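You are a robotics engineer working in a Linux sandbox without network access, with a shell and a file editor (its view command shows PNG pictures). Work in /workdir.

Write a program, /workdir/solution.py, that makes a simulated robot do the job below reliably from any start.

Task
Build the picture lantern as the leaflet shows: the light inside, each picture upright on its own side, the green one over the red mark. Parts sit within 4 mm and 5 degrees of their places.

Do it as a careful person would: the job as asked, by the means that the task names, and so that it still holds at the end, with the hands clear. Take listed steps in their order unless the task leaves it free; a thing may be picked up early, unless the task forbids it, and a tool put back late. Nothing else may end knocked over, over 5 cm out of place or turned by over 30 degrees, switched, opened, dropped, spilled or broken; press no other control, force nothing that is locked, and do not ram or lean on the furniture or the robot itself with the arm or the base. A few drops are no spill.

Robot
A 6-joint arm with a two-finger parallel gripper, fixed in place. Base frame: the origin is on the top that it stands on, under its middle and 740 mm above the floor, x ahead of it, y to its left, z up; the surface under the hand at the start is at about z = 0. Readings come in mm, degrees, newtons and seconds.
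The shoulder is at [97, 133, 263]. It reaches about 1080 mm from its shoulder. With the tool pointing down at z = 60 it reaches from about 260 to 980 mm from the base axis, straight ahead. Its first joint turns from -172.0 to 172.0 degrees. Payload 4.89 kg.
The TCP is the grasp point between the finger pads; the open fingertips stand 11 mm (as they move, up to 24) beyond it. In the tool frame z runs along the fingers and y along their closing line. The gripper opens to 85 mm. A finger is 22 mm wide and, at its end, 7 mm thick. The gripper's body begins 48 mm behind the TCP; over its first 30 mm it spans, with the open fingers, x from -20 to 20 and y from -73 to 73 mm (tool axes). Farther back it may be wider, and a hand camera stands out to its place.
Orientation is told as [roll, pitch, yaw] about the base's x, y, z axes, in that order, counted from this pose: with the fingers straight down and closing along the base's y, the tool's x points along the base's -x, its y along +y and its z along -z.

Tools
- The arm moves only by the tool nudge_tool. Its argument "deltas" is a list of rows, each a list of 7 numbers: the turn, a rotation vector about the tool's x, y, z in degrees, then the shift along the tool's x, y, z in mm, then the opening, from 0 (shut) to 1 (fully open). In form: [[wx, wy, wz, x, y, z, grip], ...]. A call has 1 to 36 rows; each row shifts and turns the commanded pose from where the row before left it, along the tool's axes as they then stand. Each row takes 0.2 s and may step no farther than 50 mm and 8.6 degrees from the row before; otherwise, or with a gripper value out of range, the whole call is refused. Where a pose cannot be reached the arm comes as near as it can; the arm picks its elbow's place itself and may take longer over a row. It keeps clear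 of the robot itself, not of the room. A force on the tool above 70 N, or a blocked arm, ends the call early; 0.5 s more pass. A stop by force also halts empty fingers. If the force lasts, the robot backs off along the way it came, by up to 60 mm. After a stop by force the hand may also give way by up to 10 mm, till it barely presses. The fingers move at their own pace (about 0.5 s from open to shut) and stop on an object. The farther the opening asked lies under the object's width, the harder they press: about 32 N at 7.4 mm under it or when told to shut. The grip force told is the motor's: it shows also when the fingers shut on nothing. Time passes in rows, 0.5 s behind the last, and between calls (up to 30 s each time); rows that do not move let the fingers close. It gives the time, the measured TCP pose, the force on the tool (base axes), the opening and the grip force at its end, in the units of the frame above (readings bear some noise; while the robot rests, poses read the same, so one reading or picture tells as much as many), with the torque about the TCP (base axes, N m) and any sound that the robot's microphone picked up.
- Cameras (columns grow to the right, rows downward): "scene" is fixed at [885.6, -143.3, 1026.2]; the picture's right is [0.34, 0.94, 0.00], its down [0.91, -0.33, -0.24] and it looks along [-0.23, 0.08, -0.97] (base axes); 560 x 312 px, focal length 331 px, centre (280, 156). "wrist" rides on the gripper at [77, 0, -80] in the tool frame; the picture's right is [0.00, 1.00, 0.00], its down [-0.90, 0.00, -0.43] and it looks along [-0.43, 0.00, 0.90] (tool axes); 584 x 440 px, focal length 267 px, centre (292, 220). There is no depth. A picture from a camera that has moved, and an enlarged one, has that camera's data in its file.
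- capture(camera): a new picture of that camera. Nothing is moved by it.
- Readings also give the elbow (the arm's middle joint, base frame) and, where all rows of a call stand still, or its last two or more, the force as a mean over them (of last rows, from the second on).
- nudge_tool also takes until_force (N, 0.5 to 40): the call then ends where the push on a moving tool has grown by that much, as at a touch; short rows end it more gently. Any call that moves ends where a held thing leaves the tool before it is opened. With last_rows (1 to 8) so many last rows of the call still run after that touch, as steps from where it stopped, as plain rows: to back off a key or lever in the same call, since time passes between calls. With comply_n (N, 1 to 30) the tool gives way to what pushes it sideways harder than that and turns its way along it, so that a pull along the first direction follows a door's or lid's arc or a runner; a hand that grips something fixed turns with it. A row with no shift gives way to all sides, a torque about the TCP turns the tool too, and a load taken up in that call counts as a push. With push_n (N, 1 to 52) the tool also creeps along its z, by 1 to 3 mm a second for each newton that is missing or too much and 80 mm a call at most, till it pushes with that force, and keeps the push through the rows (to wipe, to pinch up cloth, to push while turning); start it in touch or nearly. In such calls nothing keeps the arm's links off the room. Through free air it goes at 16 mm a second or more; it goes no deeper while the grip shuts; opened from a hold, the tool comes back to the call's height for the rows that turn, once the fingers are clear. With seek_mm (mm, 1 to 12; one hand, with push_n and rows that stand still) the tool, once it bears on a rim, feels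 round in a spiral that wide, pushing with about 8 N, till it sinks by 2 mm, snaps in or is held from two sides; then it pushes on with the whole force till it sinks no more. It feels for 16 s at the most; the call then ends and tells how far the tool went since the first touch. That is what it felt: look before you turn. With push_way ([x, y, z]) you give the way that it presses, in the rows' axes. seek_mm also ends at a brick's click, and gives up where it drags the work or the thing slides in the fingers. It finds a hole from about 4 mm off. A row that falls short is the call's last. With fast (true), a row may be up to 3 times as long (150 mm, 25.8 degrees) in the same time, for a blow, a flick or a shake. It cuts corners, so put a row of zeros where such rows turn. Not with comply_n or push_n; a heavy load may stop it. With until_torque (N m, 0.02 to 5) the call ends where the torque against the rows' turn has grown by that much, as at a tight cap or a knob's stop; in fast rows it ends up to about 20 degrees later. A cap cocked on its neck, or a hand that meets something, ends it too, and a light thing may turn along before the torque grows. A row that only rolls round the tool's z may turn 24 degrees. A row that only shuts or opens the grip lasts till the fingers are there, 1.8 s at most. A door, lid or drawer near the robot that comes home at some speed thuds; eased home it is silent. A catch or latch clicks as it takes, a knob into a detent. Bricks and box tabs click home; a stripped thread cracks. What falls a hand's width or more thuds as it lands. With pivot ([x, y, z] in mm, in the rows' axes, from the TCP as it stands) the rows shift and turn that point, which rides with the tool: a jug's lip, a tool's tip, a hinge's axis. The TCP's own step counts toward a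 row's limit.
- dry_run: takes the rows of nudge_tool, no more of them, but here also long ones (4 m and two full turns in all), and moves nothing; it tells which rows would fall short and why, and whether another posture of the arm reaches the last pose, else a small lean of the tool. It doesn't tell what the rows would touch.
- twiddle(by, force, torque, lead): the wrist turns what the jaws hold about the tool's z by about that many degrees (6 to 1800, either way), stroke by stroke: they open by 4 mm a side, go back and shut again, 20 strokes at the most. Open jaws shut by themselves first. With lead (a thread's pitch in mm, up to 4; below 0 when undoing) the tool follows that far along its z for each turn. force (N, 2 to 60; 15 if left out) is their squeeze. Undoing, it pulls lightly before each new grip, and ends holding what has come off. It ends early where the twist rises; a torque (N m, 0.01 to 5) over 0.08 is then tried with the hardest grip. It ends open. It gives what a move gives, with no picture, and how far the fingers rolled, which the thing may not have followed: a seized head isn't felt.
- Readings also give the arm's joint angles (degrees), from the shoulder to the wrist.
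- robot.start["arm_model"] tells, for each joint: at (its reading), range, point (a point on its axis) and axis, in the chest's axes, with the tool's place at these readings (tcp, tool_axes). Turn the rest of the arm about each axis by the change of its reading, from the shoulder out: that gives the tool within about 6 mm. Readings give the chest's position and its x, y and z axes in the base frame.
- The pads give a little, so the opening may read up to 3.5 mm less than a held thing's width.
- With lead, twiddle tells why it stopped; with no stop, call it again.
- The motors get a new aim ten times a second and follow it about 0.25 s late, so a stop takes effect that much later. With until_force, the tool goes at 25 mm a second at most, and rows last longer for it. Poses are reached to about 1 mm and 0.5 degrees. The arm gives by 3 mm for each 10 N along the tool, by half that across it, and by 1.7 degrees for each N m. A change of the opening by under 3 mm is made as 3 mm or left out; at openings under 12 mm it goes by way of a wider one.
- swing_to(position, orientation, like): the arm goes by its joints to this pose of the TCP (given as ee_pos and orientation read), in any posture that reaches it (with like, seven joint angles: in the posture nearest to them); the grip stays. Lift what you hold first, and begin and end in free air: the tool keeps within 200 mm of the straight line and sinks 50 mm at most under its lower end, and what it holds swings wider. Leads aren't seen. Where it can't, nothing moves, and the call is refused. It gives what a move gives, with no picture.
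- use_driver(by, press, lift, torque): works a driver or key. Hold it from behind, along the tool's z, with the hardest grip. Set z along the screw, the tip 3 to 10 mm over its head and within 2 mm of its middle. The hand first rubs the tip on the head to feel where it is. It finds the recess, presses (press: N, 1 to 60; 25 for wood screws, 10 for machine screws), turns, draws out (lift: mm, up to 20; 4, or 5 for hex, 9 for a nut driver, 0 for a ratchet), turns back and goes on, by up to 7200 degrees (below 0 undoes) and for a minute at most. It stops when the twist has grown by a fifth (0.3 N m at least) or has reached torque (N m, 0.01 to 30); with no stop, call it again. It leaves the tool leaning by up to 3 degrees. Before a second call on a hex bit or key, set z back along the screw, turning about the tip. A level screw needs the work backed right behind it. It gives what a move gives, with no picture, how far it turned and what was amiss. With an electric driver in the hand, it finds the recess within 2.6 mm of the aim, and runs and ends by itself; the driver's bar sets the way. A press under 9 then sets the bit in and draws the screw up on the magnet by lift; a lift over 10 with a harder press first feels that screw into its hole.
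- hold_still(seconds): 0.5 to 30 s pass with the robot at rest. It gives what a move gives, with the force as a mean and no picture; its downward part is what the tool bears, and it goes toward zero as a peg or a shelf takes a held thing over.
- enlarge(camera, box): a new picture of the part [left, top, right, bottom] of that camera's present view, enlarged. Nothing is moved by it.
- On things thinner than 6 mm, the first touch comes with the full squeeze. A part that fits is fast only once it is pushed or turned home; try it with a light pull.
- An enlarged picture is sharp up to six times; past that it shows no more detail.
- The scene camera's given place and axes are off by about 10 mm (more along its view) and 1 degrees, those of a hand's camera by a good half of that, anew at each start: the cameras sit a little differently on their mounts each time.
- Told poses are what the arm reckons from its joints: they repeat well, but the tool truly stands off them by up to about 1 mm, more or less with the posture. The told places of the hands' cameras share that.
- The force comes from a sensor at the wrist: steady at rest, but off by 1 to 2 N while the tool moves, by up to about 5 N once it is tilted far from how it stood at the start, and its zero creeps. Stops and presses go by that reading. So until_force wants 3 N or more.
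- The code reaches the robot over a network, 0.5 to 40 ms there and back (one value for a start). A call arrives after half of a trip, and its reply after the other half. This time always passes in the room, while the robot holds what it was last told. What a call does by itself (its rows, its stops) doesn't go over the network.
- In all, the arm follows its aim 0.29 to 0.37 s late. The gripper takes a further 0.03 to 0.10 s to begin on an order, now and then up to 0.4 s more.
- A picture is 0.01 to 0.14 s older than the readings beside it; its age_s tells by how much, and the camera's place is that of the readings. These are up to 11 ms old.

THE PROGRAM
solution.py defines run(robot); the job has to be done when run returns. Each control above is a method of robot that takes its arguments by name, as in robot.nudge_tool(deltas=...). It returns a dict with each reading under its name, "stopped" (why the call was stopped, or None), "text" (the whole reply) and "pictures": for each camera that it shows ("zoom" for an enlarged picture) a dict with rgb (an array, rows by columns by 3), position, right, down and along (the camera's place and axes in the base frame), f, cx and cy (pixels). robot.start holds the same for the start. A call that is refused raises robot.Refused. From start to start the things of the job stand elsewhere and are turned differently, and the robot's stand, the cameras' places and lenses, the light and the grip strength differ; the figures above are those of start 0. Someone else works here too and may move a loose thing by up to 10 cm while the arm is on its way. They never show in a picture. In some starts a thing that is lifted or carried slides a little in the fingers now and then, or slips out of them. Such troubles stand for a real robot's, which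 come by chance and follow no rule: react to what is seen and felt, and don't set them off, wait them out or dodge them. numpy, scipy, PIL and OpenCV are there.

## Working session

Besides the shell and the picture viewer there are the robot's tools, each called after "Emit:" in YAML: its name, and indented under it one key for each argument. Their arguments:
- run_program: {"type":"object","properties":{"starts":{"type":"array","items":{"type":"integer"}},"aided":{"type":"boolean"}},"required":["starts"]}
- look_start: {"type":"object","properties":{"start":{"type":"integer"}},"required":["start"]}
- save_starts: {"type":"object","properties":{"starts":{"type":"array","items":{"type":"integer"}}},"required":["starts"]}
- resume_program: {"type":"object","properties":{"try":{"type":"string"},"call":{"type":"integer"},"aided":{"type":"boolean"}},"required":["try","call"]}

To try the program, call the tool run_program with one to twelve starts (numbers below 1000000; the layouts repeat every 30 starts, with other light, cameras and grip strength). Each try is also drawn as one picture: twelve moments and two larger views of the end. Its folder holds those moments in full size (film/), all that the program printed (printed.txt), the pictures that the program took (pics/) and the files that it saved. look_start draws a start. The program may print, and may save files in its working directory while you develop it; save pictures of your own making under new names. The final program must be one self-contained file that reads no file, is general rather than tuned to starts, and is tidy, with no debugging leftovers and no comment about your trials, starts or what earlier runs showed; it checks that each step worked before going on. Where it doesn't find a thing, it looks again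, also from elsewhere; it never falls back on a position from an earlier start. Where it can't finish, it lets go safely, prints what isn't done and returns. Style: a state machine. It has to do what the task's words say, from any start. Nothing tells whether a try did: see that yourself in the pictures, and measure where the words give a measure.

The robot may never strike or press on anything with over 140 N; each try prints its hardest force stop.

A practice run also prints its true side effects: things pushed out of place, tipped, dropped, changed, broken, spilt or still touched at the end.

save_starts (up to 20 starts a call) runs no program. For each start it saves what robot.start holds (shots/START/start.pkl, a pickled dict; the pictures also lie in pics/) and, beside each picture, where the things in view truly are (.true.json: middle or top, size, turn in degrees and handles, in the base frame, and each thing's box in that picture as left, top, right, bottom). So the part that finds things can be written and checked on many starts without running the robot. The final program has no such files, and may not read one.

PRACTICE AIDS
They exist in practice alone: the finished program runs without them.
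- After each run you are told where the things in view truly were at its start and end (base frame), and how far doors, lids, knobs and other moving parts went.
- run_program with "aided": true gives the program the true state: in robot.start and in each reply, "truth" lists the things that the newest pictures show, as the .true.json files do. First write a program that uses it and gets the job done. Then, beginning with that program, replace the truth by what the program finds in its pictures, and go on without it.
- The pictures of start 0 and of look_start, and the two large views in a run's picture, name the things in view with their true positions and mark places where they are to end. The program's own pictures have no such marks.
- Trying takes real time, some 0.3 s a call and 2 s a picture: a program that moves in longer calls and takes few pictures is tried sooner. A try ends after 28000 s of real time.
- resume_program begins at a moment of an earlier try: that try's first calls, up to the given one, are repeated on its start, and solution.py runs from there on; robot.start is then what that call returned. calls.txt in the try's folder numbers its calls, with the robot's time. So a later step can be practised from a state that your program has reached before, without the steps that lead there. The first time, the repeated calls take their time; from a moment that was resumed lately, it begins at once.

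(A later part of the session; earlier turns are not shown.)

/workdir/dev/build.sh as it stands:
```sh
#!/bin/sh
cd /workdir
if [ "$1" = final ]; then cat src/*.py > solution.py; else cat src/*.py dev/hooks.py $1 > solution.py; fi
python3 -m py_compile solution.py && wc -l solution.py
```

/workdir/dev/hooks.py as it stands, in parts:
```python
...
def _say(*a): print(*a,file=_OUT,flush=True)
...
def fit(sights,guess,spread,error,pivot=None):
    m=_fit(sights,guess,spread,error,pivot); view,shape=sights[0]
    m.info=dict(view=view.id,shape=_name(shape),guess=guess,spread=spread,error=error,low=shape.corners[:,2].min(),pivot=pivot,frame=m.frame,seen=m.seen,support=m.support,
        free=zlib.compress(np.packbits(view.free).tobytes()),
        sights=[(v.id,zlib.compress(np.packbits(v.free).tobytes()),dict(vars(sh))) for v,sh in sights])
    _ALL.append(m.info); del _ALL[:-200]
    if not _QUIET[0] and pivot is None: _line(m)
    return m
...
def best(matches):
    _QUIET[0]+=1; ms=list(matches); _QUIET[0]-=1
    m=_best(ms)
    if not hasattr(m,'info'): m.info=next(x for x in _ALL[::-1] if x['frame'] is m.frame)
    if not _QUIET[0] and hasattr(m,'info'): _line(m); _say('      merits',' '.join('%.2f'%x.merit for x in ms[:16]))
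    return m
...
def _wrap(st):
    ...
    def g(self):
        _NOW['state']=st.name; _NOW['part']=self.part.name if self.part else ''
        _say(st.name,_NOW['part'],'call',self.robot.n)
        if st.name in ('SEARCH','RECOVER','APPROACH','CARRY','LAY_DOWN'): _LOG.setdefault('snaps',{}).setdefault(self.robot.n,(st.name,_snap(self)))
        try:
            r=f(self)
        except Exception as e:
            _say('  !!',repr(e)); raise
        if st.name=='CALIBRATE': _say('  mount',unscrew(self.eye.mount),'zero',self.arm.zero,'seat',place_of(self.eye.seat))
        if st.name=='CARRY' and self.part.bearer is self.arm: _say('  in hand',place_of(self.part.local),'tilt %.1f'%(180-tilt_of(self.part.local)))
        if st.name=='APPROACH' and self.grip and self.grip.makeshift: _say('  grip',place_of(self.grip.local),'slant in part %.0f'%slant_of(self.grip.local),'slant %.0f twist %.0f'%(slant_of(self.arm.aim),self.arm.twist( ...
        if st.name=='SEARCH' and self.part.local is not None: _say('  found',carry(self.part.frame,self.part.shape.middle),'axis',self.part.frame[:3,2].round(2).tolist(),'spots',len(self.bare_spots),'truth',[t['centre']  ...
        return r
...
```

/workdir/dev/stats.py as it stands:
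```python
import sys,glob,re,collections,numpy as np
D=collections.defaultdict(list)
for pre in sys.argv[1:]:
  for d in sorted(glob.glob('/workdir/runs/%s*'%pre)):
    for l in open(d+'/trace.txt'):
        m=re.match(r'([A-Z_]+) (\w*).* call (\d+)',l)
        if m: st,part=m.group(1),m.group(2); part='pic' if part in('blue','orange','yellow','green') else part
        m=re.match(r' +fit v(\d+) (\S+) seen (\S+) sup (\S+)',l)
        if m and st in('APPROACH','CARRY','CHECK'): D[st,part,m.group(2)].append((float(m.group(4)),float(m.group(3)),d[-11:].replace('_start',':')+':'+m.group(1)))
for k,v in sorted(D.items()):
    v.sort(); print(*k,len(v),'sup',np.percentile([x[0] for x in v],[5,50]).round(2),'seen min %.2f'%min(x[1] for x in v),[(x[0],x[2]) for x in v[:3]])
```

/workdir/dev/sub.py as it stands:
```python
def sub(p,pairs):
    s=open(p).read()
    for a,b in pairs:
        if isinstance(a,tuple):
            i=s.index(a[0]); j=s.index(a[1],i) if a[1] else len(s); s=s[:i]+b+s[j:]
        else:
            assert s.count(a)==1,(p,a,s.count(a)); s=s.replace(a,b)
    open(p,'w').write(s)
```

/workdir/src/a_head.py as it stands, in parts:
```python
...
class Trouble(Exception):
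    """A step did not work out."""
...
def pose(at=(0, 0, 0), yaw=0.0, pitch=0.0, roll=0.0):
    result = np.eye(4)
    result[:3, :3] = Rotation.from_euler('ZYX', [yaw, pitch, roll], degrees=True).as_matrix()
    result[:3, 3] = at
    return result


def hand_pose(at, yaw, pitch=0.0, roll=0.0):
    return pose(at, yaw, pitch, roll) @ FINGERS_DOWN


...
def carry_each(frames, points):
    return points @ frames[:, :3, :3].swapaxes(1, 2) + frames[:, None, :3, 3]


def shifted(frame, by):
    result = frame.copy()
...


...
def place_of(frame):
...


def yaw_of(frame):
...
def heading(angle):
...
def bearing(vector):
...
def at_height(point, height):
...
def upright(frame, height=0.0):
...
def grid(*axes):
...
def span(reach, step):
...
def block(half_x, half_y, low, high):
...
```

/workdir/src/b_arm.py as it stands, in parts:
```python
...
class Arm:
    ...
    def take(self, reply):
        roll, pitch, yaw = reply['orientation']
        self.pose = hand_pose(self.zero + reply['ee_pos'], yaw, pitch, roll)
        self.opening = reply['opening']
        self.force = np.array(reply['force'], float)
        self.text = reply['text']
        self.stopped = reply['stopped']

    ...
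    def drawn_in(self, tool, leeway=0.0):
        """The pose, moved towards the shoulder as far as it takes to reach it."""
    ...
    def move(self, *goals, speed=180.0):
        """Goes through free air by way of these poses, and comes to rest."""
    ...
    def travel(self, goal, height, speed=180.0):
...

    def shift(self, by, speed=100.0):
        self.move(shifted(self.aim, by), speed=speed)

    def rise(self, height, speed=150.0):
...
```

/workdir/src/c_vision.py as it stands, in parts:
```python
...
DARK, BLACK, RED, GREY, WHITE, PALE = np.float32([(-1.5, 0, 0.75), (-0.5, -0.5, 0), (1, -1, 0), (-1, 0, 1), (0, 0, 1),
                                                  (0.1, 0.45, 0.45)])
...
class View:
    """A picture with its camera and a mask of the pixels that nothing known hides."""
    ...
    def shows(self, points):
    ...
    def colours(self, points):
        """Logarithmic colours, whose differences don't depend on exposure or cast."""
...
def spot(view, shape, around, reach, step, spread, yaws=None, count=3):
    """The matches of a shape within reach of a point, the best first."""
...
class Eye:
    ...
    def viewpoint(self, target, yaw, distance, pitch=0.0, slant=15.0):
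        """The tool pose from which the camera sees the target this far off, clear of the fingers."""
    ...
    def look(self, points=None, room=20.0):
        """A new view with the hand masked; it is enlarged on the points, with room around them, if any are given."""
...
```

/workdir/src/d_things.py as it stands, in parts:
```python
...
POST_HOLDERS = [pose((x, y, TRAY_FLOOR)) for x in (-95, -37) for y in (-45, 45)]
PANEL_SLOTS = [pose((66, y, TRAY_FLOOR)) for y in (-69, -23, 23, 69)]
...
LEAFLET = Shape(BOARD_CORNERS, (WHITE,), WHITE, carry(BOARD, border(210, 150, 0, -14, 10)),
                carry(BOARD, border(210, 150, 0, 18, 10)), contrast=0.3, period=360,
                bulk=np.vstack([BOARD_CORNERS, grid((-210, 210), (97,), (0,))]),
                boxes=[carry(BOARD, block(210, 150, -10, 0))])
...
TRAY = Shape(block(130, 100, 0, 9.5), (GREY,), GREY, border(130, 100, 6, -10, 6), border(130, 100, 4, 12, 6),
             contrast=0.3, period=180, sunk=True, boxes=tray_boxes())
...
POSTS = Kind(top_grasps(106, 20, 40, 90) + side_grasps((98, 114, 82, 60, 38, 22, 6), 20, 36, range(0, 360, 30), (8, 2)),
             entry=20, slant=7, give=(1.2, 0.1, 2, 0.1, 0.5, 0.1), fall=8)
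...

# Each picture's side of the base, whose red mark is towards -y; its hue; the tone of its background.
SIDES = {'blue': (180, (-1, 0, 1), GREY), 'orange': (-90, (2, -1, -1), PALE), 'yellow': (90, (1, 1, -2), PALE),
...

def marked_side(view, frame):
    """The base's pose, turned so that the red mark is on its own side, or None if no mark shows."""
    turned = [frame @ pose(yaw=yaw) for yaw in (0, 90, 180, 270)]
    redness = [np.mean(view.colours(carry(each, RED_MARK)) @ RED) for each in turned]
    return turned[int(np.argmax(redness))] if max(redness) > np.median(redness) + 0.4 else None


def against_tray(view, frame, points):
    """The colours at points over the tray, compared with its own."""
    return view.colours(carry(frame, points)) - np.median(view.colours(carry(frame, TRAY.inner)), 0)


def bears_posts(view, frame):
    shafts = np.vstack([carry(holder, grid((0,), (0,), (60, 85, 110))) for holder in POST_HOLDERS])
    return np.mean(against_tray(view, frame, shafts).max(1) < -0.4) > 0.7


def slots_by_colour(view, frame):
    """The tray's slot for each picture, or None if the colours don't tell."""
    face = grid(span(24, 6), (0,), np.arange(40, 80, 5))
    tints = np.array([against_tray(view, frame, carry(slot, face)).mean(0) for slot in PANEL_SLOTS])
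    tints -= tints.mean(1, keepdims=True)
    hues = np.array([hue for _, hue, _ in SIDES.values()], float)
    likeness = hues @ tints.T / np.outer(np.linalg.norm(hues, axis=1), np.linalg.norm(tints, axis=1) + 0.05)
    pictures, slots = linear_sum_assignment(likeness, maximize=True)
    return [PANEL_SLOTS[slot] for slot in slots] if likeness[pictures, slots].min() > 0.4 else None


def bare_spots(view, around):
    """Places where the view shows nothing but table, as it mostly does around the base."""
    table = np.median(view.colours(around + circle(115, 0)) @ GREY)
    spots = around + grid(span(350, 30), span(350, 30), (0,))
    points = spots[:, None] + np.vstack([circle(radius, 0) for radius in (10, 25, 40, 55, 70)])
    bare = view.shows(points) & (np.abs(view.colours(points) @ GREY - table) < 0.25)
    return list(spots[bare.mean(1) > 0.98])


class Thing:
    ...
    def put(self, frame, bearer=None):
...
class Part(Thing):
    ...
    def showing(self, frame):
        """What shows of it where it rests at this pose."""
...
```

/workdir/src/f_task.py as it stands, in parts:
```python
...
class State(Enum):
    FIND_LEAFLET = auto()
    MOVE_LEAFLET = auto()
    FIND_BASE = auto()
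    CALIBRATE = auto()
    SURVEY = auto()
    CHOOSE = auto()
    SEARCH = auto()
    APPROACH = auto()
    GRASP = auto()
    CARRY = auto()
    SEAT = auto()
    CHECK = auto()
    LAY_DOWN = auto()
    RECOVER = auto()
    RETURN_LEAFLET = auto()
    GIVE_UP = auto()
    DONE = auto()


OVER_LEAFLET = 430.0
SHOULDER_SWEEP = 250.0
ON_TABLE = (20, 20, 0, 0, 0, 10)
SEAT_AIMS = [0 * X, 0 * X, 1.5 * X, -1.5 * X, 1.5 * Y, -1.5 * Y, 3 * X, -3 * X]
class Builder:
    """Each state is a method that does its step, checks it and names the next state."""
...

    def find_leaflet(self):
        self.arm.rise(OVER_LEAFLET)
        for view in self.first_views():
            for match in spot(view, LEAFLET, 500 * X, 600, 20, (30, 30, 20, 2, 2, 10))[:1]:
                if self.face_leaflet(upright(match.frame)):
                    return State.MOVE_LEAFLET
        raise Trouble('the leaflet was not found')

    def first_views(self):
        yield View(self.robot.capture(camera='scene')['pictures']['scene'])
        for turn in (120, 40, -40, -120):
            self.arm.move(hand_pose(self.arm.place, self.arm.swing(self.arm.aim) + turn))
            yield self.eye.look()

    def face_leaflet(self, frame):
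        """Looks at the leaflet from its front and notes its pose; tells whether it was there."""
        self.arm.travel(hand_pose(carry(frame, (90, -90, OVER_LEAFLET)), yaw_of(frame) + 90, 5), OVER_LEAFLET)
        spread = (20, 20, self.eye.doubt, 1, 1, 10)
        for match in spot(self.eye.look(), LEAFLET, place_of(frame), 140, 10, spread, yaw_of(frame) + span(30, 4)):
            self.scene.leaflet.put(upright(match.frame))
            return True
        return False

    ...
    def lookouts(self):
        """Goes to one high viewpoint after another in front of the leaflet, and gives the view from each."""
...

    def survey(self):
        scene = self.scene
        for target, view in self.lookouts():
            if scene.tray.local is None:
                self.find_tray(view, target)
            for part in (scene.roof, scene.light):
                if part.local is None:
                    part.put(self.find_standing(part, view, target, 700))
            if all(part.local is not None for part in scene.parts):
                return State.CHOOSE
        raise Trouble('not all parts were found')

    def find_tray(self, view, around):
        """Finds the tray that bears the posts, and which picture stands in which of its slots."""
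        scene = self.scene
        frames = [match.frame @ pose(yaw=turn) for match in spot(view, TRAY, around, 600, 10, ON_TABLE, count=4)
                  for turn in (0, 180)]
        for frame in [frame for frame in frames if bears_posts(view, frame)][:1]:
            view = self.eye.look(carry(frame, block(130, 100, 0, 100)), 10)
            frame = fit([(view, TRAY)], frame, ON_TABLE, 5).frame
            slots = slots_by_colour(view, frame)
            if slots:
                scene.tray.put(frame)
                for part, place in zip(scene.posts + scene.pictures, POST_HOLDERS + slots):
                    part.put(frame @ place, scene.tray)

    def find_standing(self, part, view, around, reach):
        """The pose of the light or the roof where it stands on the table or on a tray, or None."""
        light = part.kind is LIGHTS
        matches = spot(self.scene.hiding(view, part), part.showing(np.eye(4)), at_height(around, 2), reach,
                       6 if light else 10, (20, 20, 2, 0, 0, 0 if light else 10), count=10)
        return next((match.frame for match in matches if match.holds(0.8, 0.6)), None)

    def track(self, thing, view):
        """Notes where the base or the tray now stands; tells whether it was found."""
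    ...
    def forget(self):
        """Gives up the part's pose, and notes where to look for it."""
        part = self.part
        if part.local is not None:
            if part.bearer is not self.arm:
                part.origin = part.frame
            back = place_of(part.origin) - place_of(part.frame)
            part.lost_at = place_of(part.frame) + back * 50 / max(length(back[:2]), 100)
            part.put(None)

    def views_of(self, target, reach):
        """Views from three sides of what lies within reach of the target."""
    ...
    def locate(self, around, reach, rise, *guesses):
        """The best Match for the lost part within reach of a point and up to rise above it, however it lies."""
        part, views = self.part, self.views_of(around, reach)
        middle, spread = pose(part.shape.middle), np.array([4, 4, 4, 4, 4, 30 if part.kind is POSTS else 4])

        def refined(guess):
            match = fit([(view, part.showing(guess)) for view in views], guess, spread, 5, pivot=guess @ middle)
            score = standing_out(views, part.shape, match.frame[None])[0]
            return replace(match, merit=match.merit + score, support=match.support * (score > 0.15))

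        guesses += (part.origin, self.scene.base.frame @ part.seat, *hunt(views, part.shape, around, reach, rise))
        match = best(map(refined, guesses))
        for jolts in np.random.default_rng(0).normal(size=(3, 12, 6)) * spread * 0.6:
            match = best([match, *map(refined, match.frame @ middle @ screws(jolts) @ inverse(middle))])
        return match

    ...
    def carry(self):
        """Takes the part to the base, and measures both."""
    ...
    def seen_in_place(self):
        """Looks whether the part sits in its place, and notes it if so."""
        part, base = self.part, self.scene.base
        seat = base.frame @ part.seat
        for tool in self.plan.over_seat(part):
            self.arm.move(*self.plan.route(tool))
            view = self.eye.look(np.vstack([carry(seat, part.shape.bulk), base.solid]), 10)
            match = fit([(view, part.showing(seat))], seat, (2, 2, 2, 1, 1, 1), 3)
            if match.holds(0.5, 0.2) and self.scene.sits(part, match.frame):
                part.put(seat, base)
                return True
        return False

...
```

```bash
cd /workdir && cat > /tmp/e.py <<'EOF'
exec(open('dev/sub.py').read())
sub('src/b_arm.py',[("""        self.opening = reply['opening']
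""","""        self.joints = reply['joint angles']
        self.opening = reply['opening']
"""),
("""    def shift(self, by, speed=100.0):
""","""    def right_wrist(self, height):
        \"\"\"Swings a wrist that is turned over, at this height, into the posture that all ways are planned for.\"\"\"
        if self.joints[5] < 0:
            swing = float(self.swing(self.pose))
            self.take(self.robot.swing_to(position=at_height(self.place, height).tolist(), orientation=[0, 0, swing],
                                          like=[swing, 0, 0, 90, 90, 90, 0]))
            self.aim = self.pose.copy()

    def shift(self, by, speed=100.0):
""")])
sub('src/d_things.py',[(("# Each picture's side of the base,","\n\n\ndef marked_side"),
"""# Each picture's side of the base, whose red mark is towards -y; its tint; the tone of its background.
SIDES = {'blue': (180, (-0.1, 0, 0.1), GREY), 'orange': (-90, (0.4, 0, -0.4), PALE),
         'yellow': (90, (0.25, 0.15, -0.4), PALE), 'green': (0, (-0.15, 0.25, -0.1), PALE)}"""),
(("    face = grid(span(24, 6), (0,), np.arange(40, 80, 5))","\n\n\ndef bare_spots"),
"""    faces = carry_each(frame @ PANEL_SLOTS, grid(span(24, 6), (0,), np.arange(40, 80, 5)))
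    tints = against_tray(view, frame, faces).mean(1)
    tints -= tints.mean(1, keepdims=True)
    misses = np.linalg.norm([tints - tint for _, tint, _ in SIDES.values()], axis=2)
    pictures, slots = linear_sum_assignment(misses)
    if view.shows(faces).mean() < 0.9 or misses[pictures, slots].max() > 0.25:
        return None
    return [PANEL_SLOTS[slot] for slot in slots]"""),
("""    return view.colours(carry(frame, points)) - np.median(""","""    return view.colours(points) - np.median("""),
("""    shafts = np.vstack([carry(holder, grid((0,), (0,), (60, 85, 110))) for holder in POST_HOLDERS])
    return np.mean(against_tray(view, frame, shafts).max(1) < -0.4) > 0.7
""","""    shafts = carry_each(frame @ POST_HOLDERS, grid((0,), (0,), (60, 85, 110)))
    return np.mean(against_tray(view, frame, shafts).max(2) < -0.4) > 0.7
""")])
sub('src/f_task.py',[("""    SURVEY = auto()
""","""    SURVEY = auto()
    TELL_PICTURES = auto()
"""),
("""OVER_LEAFLET = 430.0
""","""OVER_LEAFLET = 430.0
HIGH_UP = 600.0
"""),
(("    def find_leaflet(self):","    def face_leaflet"),
'''    def find_leaflet(self):
        self.arm.right_wrist(HIGH_UP)
        self.arm.rise(OVER_LEAFLET)
        for views in (self.from_scene_camera(), self.all_round()):
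            matches = [match for view in views for match in spot(view, LEAFLET, 500 * X, 600, 20, (30, 30, 20, 2, 2, 10))]
            for match in sorted(matches, key=lambda match: -match.merit)[:2]:
                if self.face_leaflet(upright(match.frame)):
                    return State.MOVE_LEAFLET
        raise Trouble('the leaflet was not found')

    def from_scene_camera(self):
        yield View(self.robot.capture(camera='scene')['pictures']['scene'])

    def all_round(self):
        """Views to four sides from high up; each new search takes them from farther left."""
        way = bearing(self.robot.start['ee_pos']) + 25 * self.troubles[State.FIND_LEAFLET, None]
        place = at_height(550 * heading(way), HIGH_UP)
        for turn in (-135, -45, 45, 135):
            self.arm.move(hand_pose(place, self.arm.swing(hand_pose(place, 0)) + turn))
            yield self.eye.look()

'''),
(("    def survey(self):","    def find_standing"),
'''    def survey(self):
        scene = self.scene
        for target, view in self.lookouts():
            if scene.tray.local is None:
                scene.tray.put(self.find_tray(view, target))
            for part in (scene.roof, scene.light):
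                if part.local is None:
                    part.put(self.find_standing(part, view, target, 700))
            if all(thing.local is not None for thing in (scene.tray, scene.roof, scene.light)):
                return State.TELL_PICTURES
        raise Trouble('not all parts were found')

    def find_tray(self, view, around):
        """The pose of the tray that bears the posts, or None."""
        frames = [match.frame @ pose(yaw=turn) for match in spot(view, TRAY, around, 600, 10, ON_TABLE, count=4)
                  for turn in (0, 180)]
        return next((frame for frame in frames if bears_posts(view, frame)), None)

    def tell_pictures(self):
        """Reads, from one side of the tray or the other, which picture stands in which of its slots."""
        scene, tray = self.scene, self.scene.tray
        for turn in (-90, 90):
            tool = self.eye.viewpoint(carry(tray.frame, (40, 0, 50)), yaw_of(tray.frame) + turn, 500, slant=25)
            self.arm.travel(self.arm.drawn_in(tool), tool[2, 3])
            view = self.eye.look(carry(tray.frame, block(130, 100, 0, 100)), 30)
            slots = self.track(tray, view) and slots_by_colour(view, tray.frame)
            if slots:
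                for part, place in zip(scene.posts + scene.pictures, POST_HOLDERS + slots):
                    part.put(tray.frame @ place, tray)
                return State.CHOOSE
        tray.put(None)
        return State.SURVEY

'''),
("""        part, views = self.part, self.views_of(around, reach)
        middle, spread = pose(part.shape.middle), np.array([4, 4, 4, 4, 4, 30 if part.kind is POSTS else 4])
""","""        part = self.part
        middle, spread = pose(part.shape.middle), np.array([4, 4, 4, 4, 4, 30 if part.kind is POSTS else 4])
        views = self.views_of(place_of(guesses[0] @ middle) if guesses else around, reach)
"""),
("""            match = fit([(view, part.showing(seat))], seat, (2, 2, 2, 1, 1, 1), 3)
""","""            match = best(fit([(view, part.showing(seat))], shifted(seat, Z * stuck), (2, 2, 2, 1, 1, 1), 3)
                         for stuck in np.arange(0, self.stop + 1, 7))
""")])
EOF
python3 /tmp/e.py; cat > dev/first.py <<'EOF'
Builder.from_scene_camera=lambda self: iter(())
Builder.choose=lambda self: State.DONE
EOF
dev/build.sh dev/first.py; awk 'length>120' src/*.py; python3 dev/stats.py 020 | grep -i roof; grep -n "find_leaflet\|first\[0\]" dev/hooks.py
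```

```text
1837 solution.py
            matches = [match for view in views for match in spot(view, LEAFLET, 500 * X, 600, 20, (30, 30, 20, 2, 2, 10))]
APPROACH roof ROOF 22 sup [1. 1.] seen min 0.85 [(1.0, '020:88:100'), (1.0, '020:88:94'), (1.0, '020:91:76')]
CARRY roof BASE 33 sup [0.09 0.23] seen min 0.12 [(0.09, '020:82:122'), (0.09, '020:82:124'), (0.09, '020:82:130')]
CARRY roof ROOF 5 sup [1. 1.] seen min 0.66 [(1.0, '020:88:102'), (1.0, '020:91:84'), (1.0, '020:85:88')]
CHECK roof ROOF 5 sup [1. 1.] seen min 0.84 [(1.0, '020:88:103'), (1.0, '020:85:89'), (1.0, '020:84:99')]
95:        b.find_leaflet=lambda: first[0]
```

```bash
cd /workdir && cat > /tmp/e.py <<'EOF'
exec(open('dev/sub.py').read())
sub('src/f_task.py',[("""            matches = [match for view in views for match in spot(view, LEAFLET, 500 * X, 600, 20, (30, 30, 20, 2, 2, 10))]
""","""            matches = [match for view in views
                       for match in spot(view, LEAFLET, 500 * X, 600, 20, (30, 30, 20, 2, 2, 10))]
""")])
sub('dev/hooks.py',[("""        if st.name=='CALIBRATE':""","""        if st.name=='TELL_PICTURES' and r is State.CHOOSE: _say('  slots',[round(p.local[1,3]) for p in self.scene.pictures],'' if [round(p.local[1,3]) for p in self.scene.pictures]==[23,-69,69,-23] else 'WRONG SLOTS')
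        if st.name=='CALIBRATE':""")])
EOF
python3 /tmp/e.py; dev/build.sh dev/first.py
```

```text
1839 solution.py
```

Emit:
run_program:
  starts: [89,86,82,1008,1028,1017,1024,1034,1043,1044,1083,1091]
  aided: true

```text
start 89: the program ran to its end; ended at 87 s after 38 calls; force stops 0; side effects: none; picture: runs/027_start89/film.png
truly, at the start (base frame, mm): lantern base middle [499.0, 89.0, 17.0], turned 55.0 degrees; puck light middle [424.0, -53.0, 13.0], turned -151.0 degrees; lantern roof middle [286.0, -250.0, 34.0], turned -115.0 degrees; grooved post middle [627.0, 236.0, 64.0], turned 52.0 degrees; picture panel middle [744.0, 349.0, 49.0], turned 52.0 degrees; grooved post middle [662.0, 282.0, 64.0], turned 52.0 degrees; picture panel middle [816.0, 292.0, 49.0], turned 52.0 degrees; grooved post middle [698.0, 180.0, 64.0], turned 52.0 degrees; picture panel middle [708.0, 377.0, 49.0], turned 52.0 degrees; grooved post middle [733.0, 226.0, 64.0], turned 52.0 degrees; picture panel middle [779.0, 322.0, 49.0], turned 52.0 degrees; leaflet middle [292.0, 256.0, 133.0], turned 50.0 degrees
truly, at the end (base frame, mm): lantern base middle [499.0, 89.0, 17.0], turned 55.0 degrees; puck light middle [424.0, -53.0, 13.0], turned -151.0 degrees; lantern roof middle [286.0, -250.0, 34.0], turned -115.0 degrees; grooved post middle [627.0, 236.0, 64.0], turned 52.0 degrees; picture panel middle [744.0, 349.0, 49.0], turned 52.0 degrees; grooved post middle [662.0, 282.0, 64.0], turned 52.0 degrees; picture panel middle [816.0, 292.0, 49.0], turned 52.0 degrees; grooved post middle [698.0, 180.0, 64.0], turned 52.0 degrees; picture panel middle [708.0, 377.0, 49.0], turned 52.0 degrees; grooved post middle [733.0, 226.0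, 64.0], turned 52.0 degrees; picture panel middle [779.0, 322.0, 49.0], turned 52.0 degrees; leaflet middle [354.0, 372.0, 133.0], turned 50.0 degrees; lantern panel tray middle [721.0, 283.0, 11.0], turned 52.0 degrees
Not done: light, post 1, post 2, post 3, post 4, blue picture, orange picture, yellow picture, green picture, roof, leaflet back in its place.
calls 38 pictures 15 real s 73

start 86: the program ran to its end; ended at 75 s after 35 calls; force stops 0; side effects: none; picture: runs/027_start86/film.png
truly, at the start (base frame, mm): lantern base middle [561.0, 151.0, 17.0], turned 35.0 degrees; puck light middle [496.0, 0.0, 13.0], turned -66.0 degrees; lantern roof middle [338.0, -134.0, 34.0], turned 38.0 degrees; grooved post middle [684.0, 312.0, 64.0], turned 41.0 degrees; picture panel middle [821.0, 399.0, 49.0], turned 41.0 degrees; grooved post middle [728.0, 349.0, 64.0], turned 41.0 degrees; picture panel middle [881.0, 329.0, 49.0], turned 41.0 degrees; grooved post middle [743.0, 243.0, 64.0], turned 41.0 degrees; picture panel middle [791.0, 434.0, 49.0], turned 41.0 degrees; grooved post middle [787.0, 281.0, 64.0], turned 41.0 degrees; picture panel middle [850.0, 365.0, 49.0], turned 41.0 degrees; lantern roof tray middle [373.0, -106.0, 5.0], turned 38.0 degrees
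truly, at the end (base frame, mm): lantern base middle [561.0, 151.0, 17.0], turned 35.0 degrees; puck light middle [496.0, 0.0, 13.0], turned -66.0 degrees; lantern roof middle [338.0, -134.0, 34.0], turned 38.0 degrees; grooved post middle [684.0, 312.0, 64.0], turned 41.0 degrees; picture panel middle [821.0, 399.0, 49.0], turned 41.0 degrees; grooved post middle [728.0, 349.0, 64.0], turned 41.0 degrees; picture panel middle [881.0, 329.0, 49.0], turned 41.0 degrees; grooved post middle [743.0, 243.0, 64.0], turned 41.0 degrees; picture panel middle [791.0, 434.0, 49.0], turned 41.0 degrees; grooved post middle [787.0, 281.0, 64.0], turned 41.0 degrees; picture panel middle [850.0, 365.0, 49.0], turned 41.0 degrees; lantern panel tray middle [786.0, 339.0, 11.0], turned 41.0 degrees
truly, parts that move: label printer lid turns from 0 (shut) to 92 (open) degrees: -0 at the start, -0 to -0 on the way, -0 at the end
Not done: light, post 1, post 2, post 3, post 4, blue picture, orange picture, yellow picture, green picture, roof, leaflet back in its place.
calls 35 pictures 14 real s 63

start 82: the program ran to its end; ended at 72 s after 35 calls; force stops 0; side effects: none; picture: runs/027_start82/film.png
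truly, at the start (base frame, mm): lantern base middle [517.0, -71.0, 17.0], turned 38.0 degrees; puck light middle [420.0, -254.0, 17.0], turned -34.0 degrees; lantern roof middle [296.0, -318.0, 34.0], turned 58.0 degrees; grooved post middle [651.0, 135.0, 64.0], turned 43.0 degrees; picture panel middle [784.0, 228.0, 49.0], turned 43.0 degrees; grooved post middle [693.0, 174.0, 64.0], turned 43.0 degrees; picture panel middle [847.0, 160.0, 49.0], turned 43.0 degrees; grooved post middle [712.0, 69.0, 64.0], turned 43.0 degrees; picture panel middle [753.0, 261.0, 49.0], turned 43.0 degrees; grooved post middle [755.0, 108.0, 64.0], turned 43.0 degrees; picture panel middle [814.0, 196.0, 49.0], turned 43.0 degrees; leaflet middle [371.0, 171.0, 133.0], turned 33.0 degrees; lantern panel tray middle [751.0, 167.0, 11.0], turned 43.0 degrees
truly, at the end (base frame, mm): lantern base middle [517.0, -71.0, 17.0], turned 38.0 degrees; puck light middle [420.0, -254.0, 17.0], turned -34.0 degrees; lantern roof middle [296.0, -318.0, 34.0], turned 58.0 degrees; grooved post middle [651.0, 135.0, 64.0], turned 43.0 degrees; picture panel middle [784.0, 228.0, 49.0], turned 43.0 degrees; grooved post middle [693.0, 174.0, 64.0], turned 43.0 degrees; picture panel middle [847.0, 160.0, 49.0], turned 43.0 degrees; grooved post middle [712.0, 69.0, 64.0], turned 43.0 degrees; picture panel middle [753.0, 261.0, 49.0], turned 43.0 degrees; grooved post middle [755.0, 108.0, 64.0], turned 43.0 degrees; picture panel middle [814.0, 196.0, 49.0], turned 43.0 degrees; leaflet middle [457.0, 269.0, 133.0], turned 32.0 degrees; lantern panel tray middle [751.0, 167.0, 11.0], turned 43.0 degrees
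truly, parts that move: label printer lid turns from 0 (shut) to 92 (open) degrees: -0 at the start, -0 to -0 on the way, -0 at the end
Not done: light, post 1, post 2, post 3, post 4, blue picture, orange picture, yellow picture, green picture, roof, leaflet back in its place.
calls 35 pictures 14 real s 62

start 1008: the program ran to its end; ended at 70 s after 35 calls; force stops 0; side effects: none; picture: runs/027_start1008/film.png
truly, at the start (base frame, mm): lantern base middle [551.0, 3.0, 17.0], turned 51.0 degrees; puck light middle [455.0, -74.0, 13.0], turned 144.0 degrees; lantern roof middle [311.0, -219.0, 34.0], turned 54.0 degrees; grooved post middle [643.0, 191.0, 64.0], turned 45.0 degrees; picture panel middle [774.0, 288.0, 49.0], turned 45.0 degrees; grooved post middle [684.0, 232.0, 64.0], turned 45.0 degrees; picture panel middle [839.0, 223.0, 49.0], turned 45.0 degrees; grooved post middle [707.0, 127.0, 64.0], turned 45.0 degrees; picture panel middle [741.0, 321.0, 49.0], turned 45.0 degrees; grooved post middle [748.0, 168.0, 64.0], turned 45.0 degrees; picture panel middle [805.0, 257.0, 49.0], turned 45.0 degrees; leaflet middle [355.0, 231.0, 133.0], turned 39.0 degrees; lantern panel tray middle [742.0, 226.0, 11.0], turned 45.0 degrees
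truly, at the end (base frame, mm): lantern base middle [551.0, 3.0, 17.0], turned 51.0 degrees; puck light middle [455.0, -74.0, 13.0], turned 144.0 degrees; lantern roof middle [311.0, -219.0, 34.0], turned 54.0 degrees; grooved post middle [643.0, 191.0, 64.0], turned 45.0 degrees; picture panel middle [774.0, 288.0, 49.0], turned 45.0 degrees; grooved post middle [684.0, 232.0, 64.0], turned 45.0 degrees; picture panel middle [839.0, 223.0, 49.0], turned 45.0 degrees; grooved post middle [707.0, 127.0, 64.0], turned 45.0 degrees; picture panel middle [741.0, 321.0, 49.0], turned 45.0 degrees; grooved post middle [748.0, 168.0, 64.0], turned 45.0 degrees; picture panel middle [805.0, 257.0, 49.0], turned 45.0 degrees; leaflet middle [416.0, 310.0, 133.0], turned 39.0 degrees; lantern panel tray middle [742.0, 226.0, 11.0], turned 45.0 degrees
Not done: light, post 1, post 2, post 3, post 4, blue picture, orange picture, yellow picture, green picture, roof, leaflet back in its place.
calls 35 pictures 14 real s 58

start 1028: the program ran to its end; ended at 74 s after 35 calls; force stops 0; side effects: none; picture: runs/027_start1028/film.png
truly, at the start (base frame, mm): lantern base middle [467.0, -297.0, 17.0], turned 23.0 degrees; puck light middle [652.0, -485.0, 13.0], turned 73.0 degrees; lantern roof middle [139.0, -298.0, 34.0], turned -4.0 degrees; grooved post middle [697.0, -276.0, 64.0], turned 1.0 degrees; picture panel middle [858.0, -295.0, 49.0], turned 1.0 degrees; grooved post middle [755.0, -274.0, 64.0], turned 1.0 degrees; picture panel middle [860.0, -387.0, 49.0], turned 1.0 degrees; grooved post middle [699.0, -366.0, 64.0], turned 1.0 degrees; picture panel middle [857.0, -249.0, 49.0], turned 1.0 degrees; grooved post middle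 [757.0, -364.0, 64.0], turned 1.0 degrees; picture panel middle [859.0, -339.0, 49.0], turned 1.0 degrees; lantern roof tray middle [184.0, -301.0, 5.0], turned -4.0 degrees
truly, at the end (base frame, mm): lantern base middle [467.0, -297.0, 17.0], turned 23.0 degrees; puck light middle [652.0, -485.0, 13.0], turned 73.0 degrees; lantern roof middle [139.0, -298.0, 34.0], turned -4.0 degrees; grooved post middle [697.0, -276.0, 64.0], turned 1.0 degrees; picture panel middle [858.0, -295.0, 49.0], turned 1.0 degrees; grooved post middle [755.0, -274.0, 64.0], turned 1.0 degrees; picture panel middle [860.0, -387.0, 49.0], turned 1.0 degrees; grooved post middle [699.0, -366.0, 64.0], turned 1.0 degrees; picture panel middle [857.0, -249.0, 49.0], turned 1.0 degrees; grooved post middle [757.0, -364.0, 64.0], turned 1.0 degrees; picture panel middle [859.0, -339.0, 49.0], turned 1.0 degrees; lantern panel tray middle [793.0, -318.0, 11.0], turned 1.0 degrees
truly, parts that move: label printer lid turns from 0 (shut) to 92 (open) degrees: -0 at the start, -0 to -0 on the way, -0 at the end
Not done: light, post 1, post 2, post 3, post 4, blue picture, orange picture, yellow picture, green picture, roof.
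calls 35 pictures 14 real s 62

start 1017: the program ran to its end; ended at 72 s after 35 calls; force stops 0; side effects: none; picture: runs/027_start1017/film.png
truly, at the start (base frame, mm): lantern base middle [589.0, 15.0, 17.0], turned 66.0 degrees; puck light middle [666.0, -171.0, 13.0], turned -74.0 degrees; lantern roof middle [397.0, -156.0, 34.0], turned 133.0 degrees; grooved post middle [687.0, 163.0, 64.0], turned 43.0 degrees; picture panel middle [820.0, 257.0, 49.0], turned 43.0 degrees; grooved post middle [729.0, 203.0, 64.0], turned 43.0 degrees; picture panel middle [883.0, 190.0, 49.0], turned 43.0 degrees; grooved post middle [749.0, 98.0, 64.0], turned 43.0 degrees; picture panel middle [788.0, 291.0, 49.0], turned 43.0 degrees; grooved post middle [791.0, 138.0, 64.0], turned 43.0 degrees; picture panel middle [850.0, 225.0, 49.0], turned 43.0 degrees; leaflet middle [386.0, 182.0, 133.0], turned 42.0 degrees; lantern panel tray middle [787.0, 196.0, 11.0], turned 43.0 degrees; lantern roof tray middle [375.0, -212.0, 5.0], turned 45.0 degrees
truly, at the end (base frame, mm): lantern base middle [589.0, 15.0, 17.0], turned 66.0 degrees; puck light middle [666.0, -171.0, 13.0], turned -74.0 degrees; lantern roof middle [397.0, -156.0, 34.0], turned 133.0 degrees; grooved post middle [687.0, 163.0, 64.0], turned 43.0 degrees; picture panel middle [820.0, 257.0, 49.0], turned 43.0 degrees; grooved post middle [729.0, 203.0, 64.0], turned 43.0 degrees; picture panel middle [883.0, 190.0, 49.0], turned 43.0 degrees; grooved post middle [749.0, 98.0, 64.0], turned 43.0 degrees; picture panel middle [788.0, 291.0, 49.0], turned 43.0 degrees; grooved post middle [791.0, 138.0, 64.0], turned 43.0 degrees; picture panel middle [850.0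, 225.0, 49.0], turned 43.0 degrees; leaflet middle [441.0, 279.0, 133.0], turned 42.0 degrees; lantern panel tray middle [787.0, 196.0, 11.0], turned 43.0 degrees
truly, parts that move: label printer lid turns from 0 (shut) to 92 (open) degrees: -0 at the start, -0 to -0 on the way, -0 at the end
Not done: light, post 1, post 2, post 3, post 4, blue picture, orange picture, yellow picture, green picture, roof, leaflet back in its place.
calls 35 pictures 14 real s 64

start 1024: the program ran to its end; ended at 574 s after 248 calls; force stops 0; side effects: none; picture: runs/027_start1024/film.png
truly, at the start (base frame, mm): lantern base middle [682.0, 62.0, 17.0], turned 81.0 degrees; puck light middle [711.0, -133.0, 13.0], turned 92.0 degrees; lantern roof middle [411.0, -199.0, 34.0], turned 46.0 degrees; grooved post middle [755.0, 234.0, 64.0], turned 43.0 degrees; picture panel middle [889.0, 326.0, 49.0], turned 43.0 degrees; grooved post middle [798.0, 273.0, 64.0], turned 43.0 degrees; picture panel middle [952.0, 259.0, 49.0], turned 43.0 degrees; grooved post middle [816.0, 168.0, 64.0], turned 43.0 degrees; picture panel middle [858.0, 360.0, 49.0], turned 43.0 degrees; grooved post middle [859.0, 207.0, 64.0], turned 43.0 degrees; picture panel middle [919.0, 294.0, 49.0], turned 43.0 degrees; leaflet middle [454.0, 234.0, 133.0], turned 39.0 degrees; lantern roof tray middle [442.0, -167.0, 5.0], turned 46.0 degrees
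truly, at the end (base frame, mm): lantern base middle [682.0, 62.0, 17.0], turned 81.0 degrees; puck light middle [711.0, -133.0, 13.0], turned 92.0 degrees; lantern roof middle [411.0, -199.0, 34.0], turned 46.0 degrees; grooved post middle [755.0, 234.0, 64.0], turned 43.0 degrees; picture panel middle [889.0, 326.0, 49.0], turned 43.0 degrees; grooved post middle [798.0, 273.0, 64.0], turned 43.0 degrees; picture panel middle [952.0, 259.0, 49.0], turned 43.0 degrees; grooved post middle [816.0, 168.0, 64.0], turned 43.0 degrees; picture panel middle [858.0, 360.0, 49.0], turned 43.0 degrees; grooved post middle [859.0, 207.0, 64.0], turned 43.0 degrees; picture panel middle [919.0, 294.0, 49.0], turned 43.0 degrees; leaflet middle [447.0, 243.0, 133.0], turned 38.0 degrees
SURVEY: there is no headway
SURVEY: there is no headway
SURVEY: there is no headway
SURVEY: there is no headway
Not done: light, post 1, post 2, post 3, post 4, blue picture, orange picture, yellow picture, green picture, roof.
calls 248 pictures 103 real s 424

start 1034: the program ran to its end; ended at 84 s after 38 calls; force stops 0; side effects: none; picture: runs/027_start1034/film.png
truly, at the start (base frame, mm): lantern base middle [613.0, 18.0, 17.0], turned 24.0 degrees; puck light middle [486.0, -120.0, 17.0], turned 47.0 degrees; lantern roof middle [389.0, -217.0, 34.0], turned 57.0 degrees; grooved post middle [714.0, 191.0, 64.0], turned 45.0 degrees; picture panel middle [844.0, 289.0, 49.0], turned 45.0 degrees; grooved post middle [755.0, 232.0, 64.0], turned 45.0 degrees; picture panel middle [909.0, 224.0, 49.0], turned 45.0 degrees; grooved post middle [778.0, 127.0, 64.0], turned 45.0 degrees; picture panel middle [812.0, 321.0, 49.0], turned 45.0 degrees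; grooved post middle [819.0, 168.0, 64.0], turned 45.0 degrees; picture panel middle [875.0, 258.0, 49.0], turned 45.0 degrees; leaflet middle [438.0, 238.0, 133.0], turned 44.0 degrees; lantern roof tray middle [414.0, -179.0, 5.0], turned 57.0 degrees
truly, at the end (base frame, mm): lantern base middle [613.0, 18.0, 17.0], turned 24.0 degrees; puck light middle [486.0, -120.0, 17.0], turned 47.0 degrees; lantern roof middle [389.0, -217.0, 34.0], turned 57.0 degrees; grooved post middle [714.0, 191.0, 64.0], turned 45.0 degrees; picture panel middle [844.0, 289.0, 49.0], turned 45.0 degrees; grooved post middle [755.0, 232.0, 64.0], turned 45.0 degrees; picture panel middle [909.0, 224.0, 49.0], turned 45.0 degrees; grooved post middle [778.0, 127.0, 64.0], turned 45.0 degrees; picture panel middle [812.0, 321.0, 49.0], turned 45.0 degrees; grooved post middle [819.0, 168.0, 64.0], turned 45.0 degrees; picture panel middle [875.0, 258.0, 49.0], turned 45.0 degrees; lantern panel tray middle [813.0, 226.0, 11.0], turned 45.0 degrees
Not done: light, post 1, post 2, post 3, post 4, blue picture, orange picture, yellow picture, green picture, roof, leaflet back in its place.
calls 38 pictures 15 real s 72

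start 1043: the program ran to its end; ended at 73 s after 35 calls; force stops 0; side effects: none; picture: runs/027_start1043/film.png
truly, at the start (base frame, mm): lantern base middle [570.0, 168.0, 17.0], turned 63.0 degrees; puck light middle [407.0, 146.0, 13.0], turned -154.0 degrees; lantern roof middle [385.0, -48.0, 34.0], turned 58.0 degrees; grooved post middle [649.0, 340.0, 64.0], turned 42.0 degrees; picture panel middle [783.0, 431.0, 49.0], turned 42.0 degrees; grooved post middle [692.0, 379.0, 64.0], turned 42.0 degrees; picture panel middle [845.0, 363.0, 49.0], turned 42.0 degrees; grooved post middle [709.0, 274.0, 64.0], turned 42.0 degrees; picture panel middle [752.0, 465.0, 49.0], turned 42.0 degrees; grooved post middle [752.0, 313.0, 64.0], turned 42.0 degrees; picture panel middle [813.0, 399.0, 49.0], turned 42.0 degrees; leaflet middle [319.0, 336.0, 133.0], turned 34.0 degrees; lantern panel tray middle [749.0, 371.0, 11.0], turned 42.0 degrees
truly, at the end (base frame, mm): lantern base middle [570.0, 168.0, 17.0], turned 63.0 degrees; puck light middle [407.0, 146.0, 13.0], turned -154.0 degrees; lantern roof middle [385.0, -48.0, 34.0], turned 58.0 degrees; grooved post middle [649.0, 340.0, 64.0], turned 42.0 degrees; picture panel middle [783.0, 431.0, 49.0], turned 42.0 degrees; grooved post middle [692.0, 379.0, 64.0], turned 42.0 degrees; picture panel middle [845.0, 363.0, 49.0], turned 42.0 degrees; grooved post middle [709.0, 274.0, 64.0], turned 42.0 degrees; picture panel middle [752.0, 465.0, 49.0], turned 42.0 degrees; grooved post middle [752.0, 313.0, 64.0], turned 42.0 degrees; picture panel middle [813.0, 399.0, 49.0], turned 42.0 degrees; lantern panel tray middle [749.0, 371.0, 11.0], turned 42.0 degrees
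Not done: light, post 1, post 2, post 3, post 4, blue picture, orange picture, yellow picture, green picture, roof.
calls 35 pictures 14 real s 62

start 1044: the program ran to its end; ended at 83 s after 38 calls; force stops 0; side effects: none; picture: runs/027_start1044/film.png
truly, at the start (base frame, mm): lantern base middle [518.0, 2.0, 17.0], turned 51.0 degrees; puck light middle [635.0, -111.0, 13.0], turned -150.0 degrees; lantern roof middle [279.0, -247.0, 34.0], turned 24.0 degrees; grooved post middle [608.0, 156.0, 64.0], turned 45.0 degrees; picture panel middle [738.0, 253.0, 49.0], turned 45.0 degrees; grooved post middle [649.0, 197.0, 64.0], turned 45.0 degrees; picture panel middle [803.0, 188.0, 49.0], turned 45.0 degrees; grooved post middle [672.0, 92.0, 64.0], turned 45.0 degrees; picture panel middle [706.0, 286.0, 49.0], turned 45.0 degrees; grooved post middle [713.0, 133.0, 64.0], turned 45.0 degrees; picture panel middle [769.0, 222.0, 49.0], turned 45.0 degrees; lantern panel tray middle [707.0, 191.0, 11.0], turned 45.0 degrees; leaflet middle [327.0, 216.0, 133.0], turned 40.0 degrees
truly, at the end (base frame, mm): lantern base middle [518.0, 2.0, 17.0], turned 51.0 degrees; puck light middle [635.0, -111.0, 13.0], turned -150.0 degrees; lantern roof middle [279.0, -247.0, 34.0], turned 24.0 degrees; grooved post middle [608.0, 156.0, 64.0], turned 45.0 degrees; picture panel middle [738.0, 253.0, 49.0], turned 45.0 degrees; grooved post middle [649.0, 197.0, 64.0], turned 45.0 degrees; picture panel middle [803.0, 188.0, 49.0], turned 45.0 degrees; grooved post middle [672.0, 92.0, 64.0], turned 45.0 degrees; picture panel middle [706.0, 286.0, 49.0], turned 45.0 degrees; grooved post middle [713.0, 133.0, 64.0], turned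 45.0 degrees; picture panel middle [769.0, 222.0, 49.0], turned 45.0 degrees; leaflet middle [402.0, 336.0, 133.0], turned 39.0 degrees; lantern panel tray middle [707.0, 191.0, 11.0], turned 45.0 degrees
Not done: light, post 1, post 2, post 3, post 4, blue picture, orange picture, yellow picture, green picture, roof, leaflet back in its place.
calls 38 pictures 15 real s 70

start 1083: the program ran to its end; ended at 82 s after 38 calls; force stops 0; side effects: none; picture: runs/027_start1083/film.png
truly, at the start (base frame, mm): lantern base middle [605.0, 10.0, 17.0], turned 42.0 degrees; puck light middle [634.0, -188.0, 13.0], turned 104.0 degrees; lantern roof middle [341.0, -279.0, 34.0], turned 62.0 degrees; grooved post middle [700.0, 178.0, 64.0], turned 48.0 degrees; picture panel middle [824.0, 283.0, 49.0], turned 48.0 degrees; grooved post middle [739.0, 221.0, 64.0], turned 48.0 degrees; picture panel middle [893.0, 222.0, 49.0], turned 48.0 degrees; grooved post middle [768.0, 118.0, 64.0], turned 48.0 degrees; picture panel middle [790.0, 314.0, 49.0], turned 48.0 degrees; grooved post middle [806.0, 162.0, 64.0], turned 48.0 degrees; picture panel middle [857.0, 254.0, 49.0], turned 48.0 degrees; leaflet middle [374.0, 169.0, 133.0], turned 39.0 degrees; lantern roof tray middle [362.0, -239.0, 5.0], turned 62.0 degrees; lantern panel tray middle [797.0, 219.0, 11.0], turned 48.0 degrees
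truly, at the end (base frame, mm): lantern base middle [605.0, 10.0, 17.0], turned 42.0 degrees; puck light middle [634.0, -188.0, 13.0], turned 104.0 degrees; lantern roof middle [341.0, -279.0, 34.0], turned 62.0 degrees; grooved post middle [700.0, 178.0, 64.0], turned 48.0 degrees; picture panel middle [824.0, 283.0, 49.0], turned 48.0 degrees; grooved post middle [739.0, 221.0, 64.0], turned 48.0 degrees; picture panel middle [893.0, 222.0, 49.0], turned 48.0 degrees; grooved post middle [768.0, 118.0, 64.0], turned 48.0 degrees; picture panel middle [790.0, 314.0, 49.0], turned 48.0 degrees; grooved post middle [806.0, 162.0, 64.0], turned 48.0 degrees; picture panel middle [857.0, 254.0, 49.0], turned 48.0 degrees; leaflet middle [448.0, 276.0, 133.0], turned 39.0 degrees; lantern panel tray middle [797.0, 219.0, 11.0], turned 48.0 degrees
truly, parts that move: label printer lid turns from 0 (shut) to 92 (open) degrees: -0 at the start, -0 to -0 on the way, -0 at the end
Not done: light, post 1, post 2, post 3, post 4, blue picture, orange picture, yellow picture, green picture, roof, leaflet back in its place.
calls 38 pictures 15 real s 73

start 1091: the program ran to its end; ended at 75 s after 35 calls; force stops 0; side effects: none; picture: runs/027_start1091/film.png
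truly, at the start (base frame, mm): lantern base middle [587.0, 69.0, 17.0], turned 27.0 degrees; puck light middle [726.0, 14.0, 13.0], turned 156.0 degrees; lantern roof middle [360.0, -163.0, 34.0], turned 45.0 degrees; grooved post middle [714.0, 262.0, 64.0], turned 45.0 degrees; picture panel middle [844.0, 359.0, 49.0], turned 45.0 degrees; grooved post middle [755.0, 303.0, 64.0], turned 45.0 degrees; picture panel middle [909.0, 294.0, 49.0], turned 45.0 degrees; grooved post middle [778.0, 198.0, 64.0], turned 45.0 degrees; picture panel middle [812.0, 392.0, 49.0], turned 45.0 degrees; grooved post middle [819.0, 239.0, 64.0], turned 45.0 degrees; picture panel middle [875.0, 328.0, 49.0], turned 45.0 degrees; lantern roof tray middle [392.0, -131.0, 5.0], turned 45.0 degrees; leaflet middle [445.0, 248.0, 133.0], turned 45.0 degrees
truly, at the end (base frame, mm): lantern base middle [587.0, 69.0, 17.0], turned 27.0 degrees; puck light middle [726.0, 14.0, 13.0], turned 156.0 degrees; lantern roof middle [360.0, -163.0, 34.0], turned 45.0 degrees; grooved post middle [714.0, 262.0, 64.0], turned 45.0 degrees; picture panel middle [844.0, 359.0, 49.0], turned 45.0 degrees; grooved post middle [755.0, 303.0, 64.0], turned 45.0 degrees; picture panel middle [909.0, 294.0, 49.0], turned 45.0 degrees; grooved post middle [778.0, 198.0, 64.0], turned 45.0 degrees; picture panel middle [812.0, 392.0, 49.0], turned 45.0 degrees; grooved post middle [819.0, 239.0, 64.0], turned 45.0 degrees; picture panel middle [875.0, 328.0, 49.0], turned 45.0 degrees; lantern panel tray middle [813.0, 297.0, 11.0], turned 45.0 degrees
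truly, parts that move: label printer lid turns from 0 (shut) to 92 (open) degrees: -0 at the start, -0 to -0 on the way, -0 at the end
Not done: light, post 1, post 2, post 3, post 4, blue picture, orange picture, yellow picture, green picture, roof, leaflet back in its place.
calls 35 pictures 14 real s 64
```

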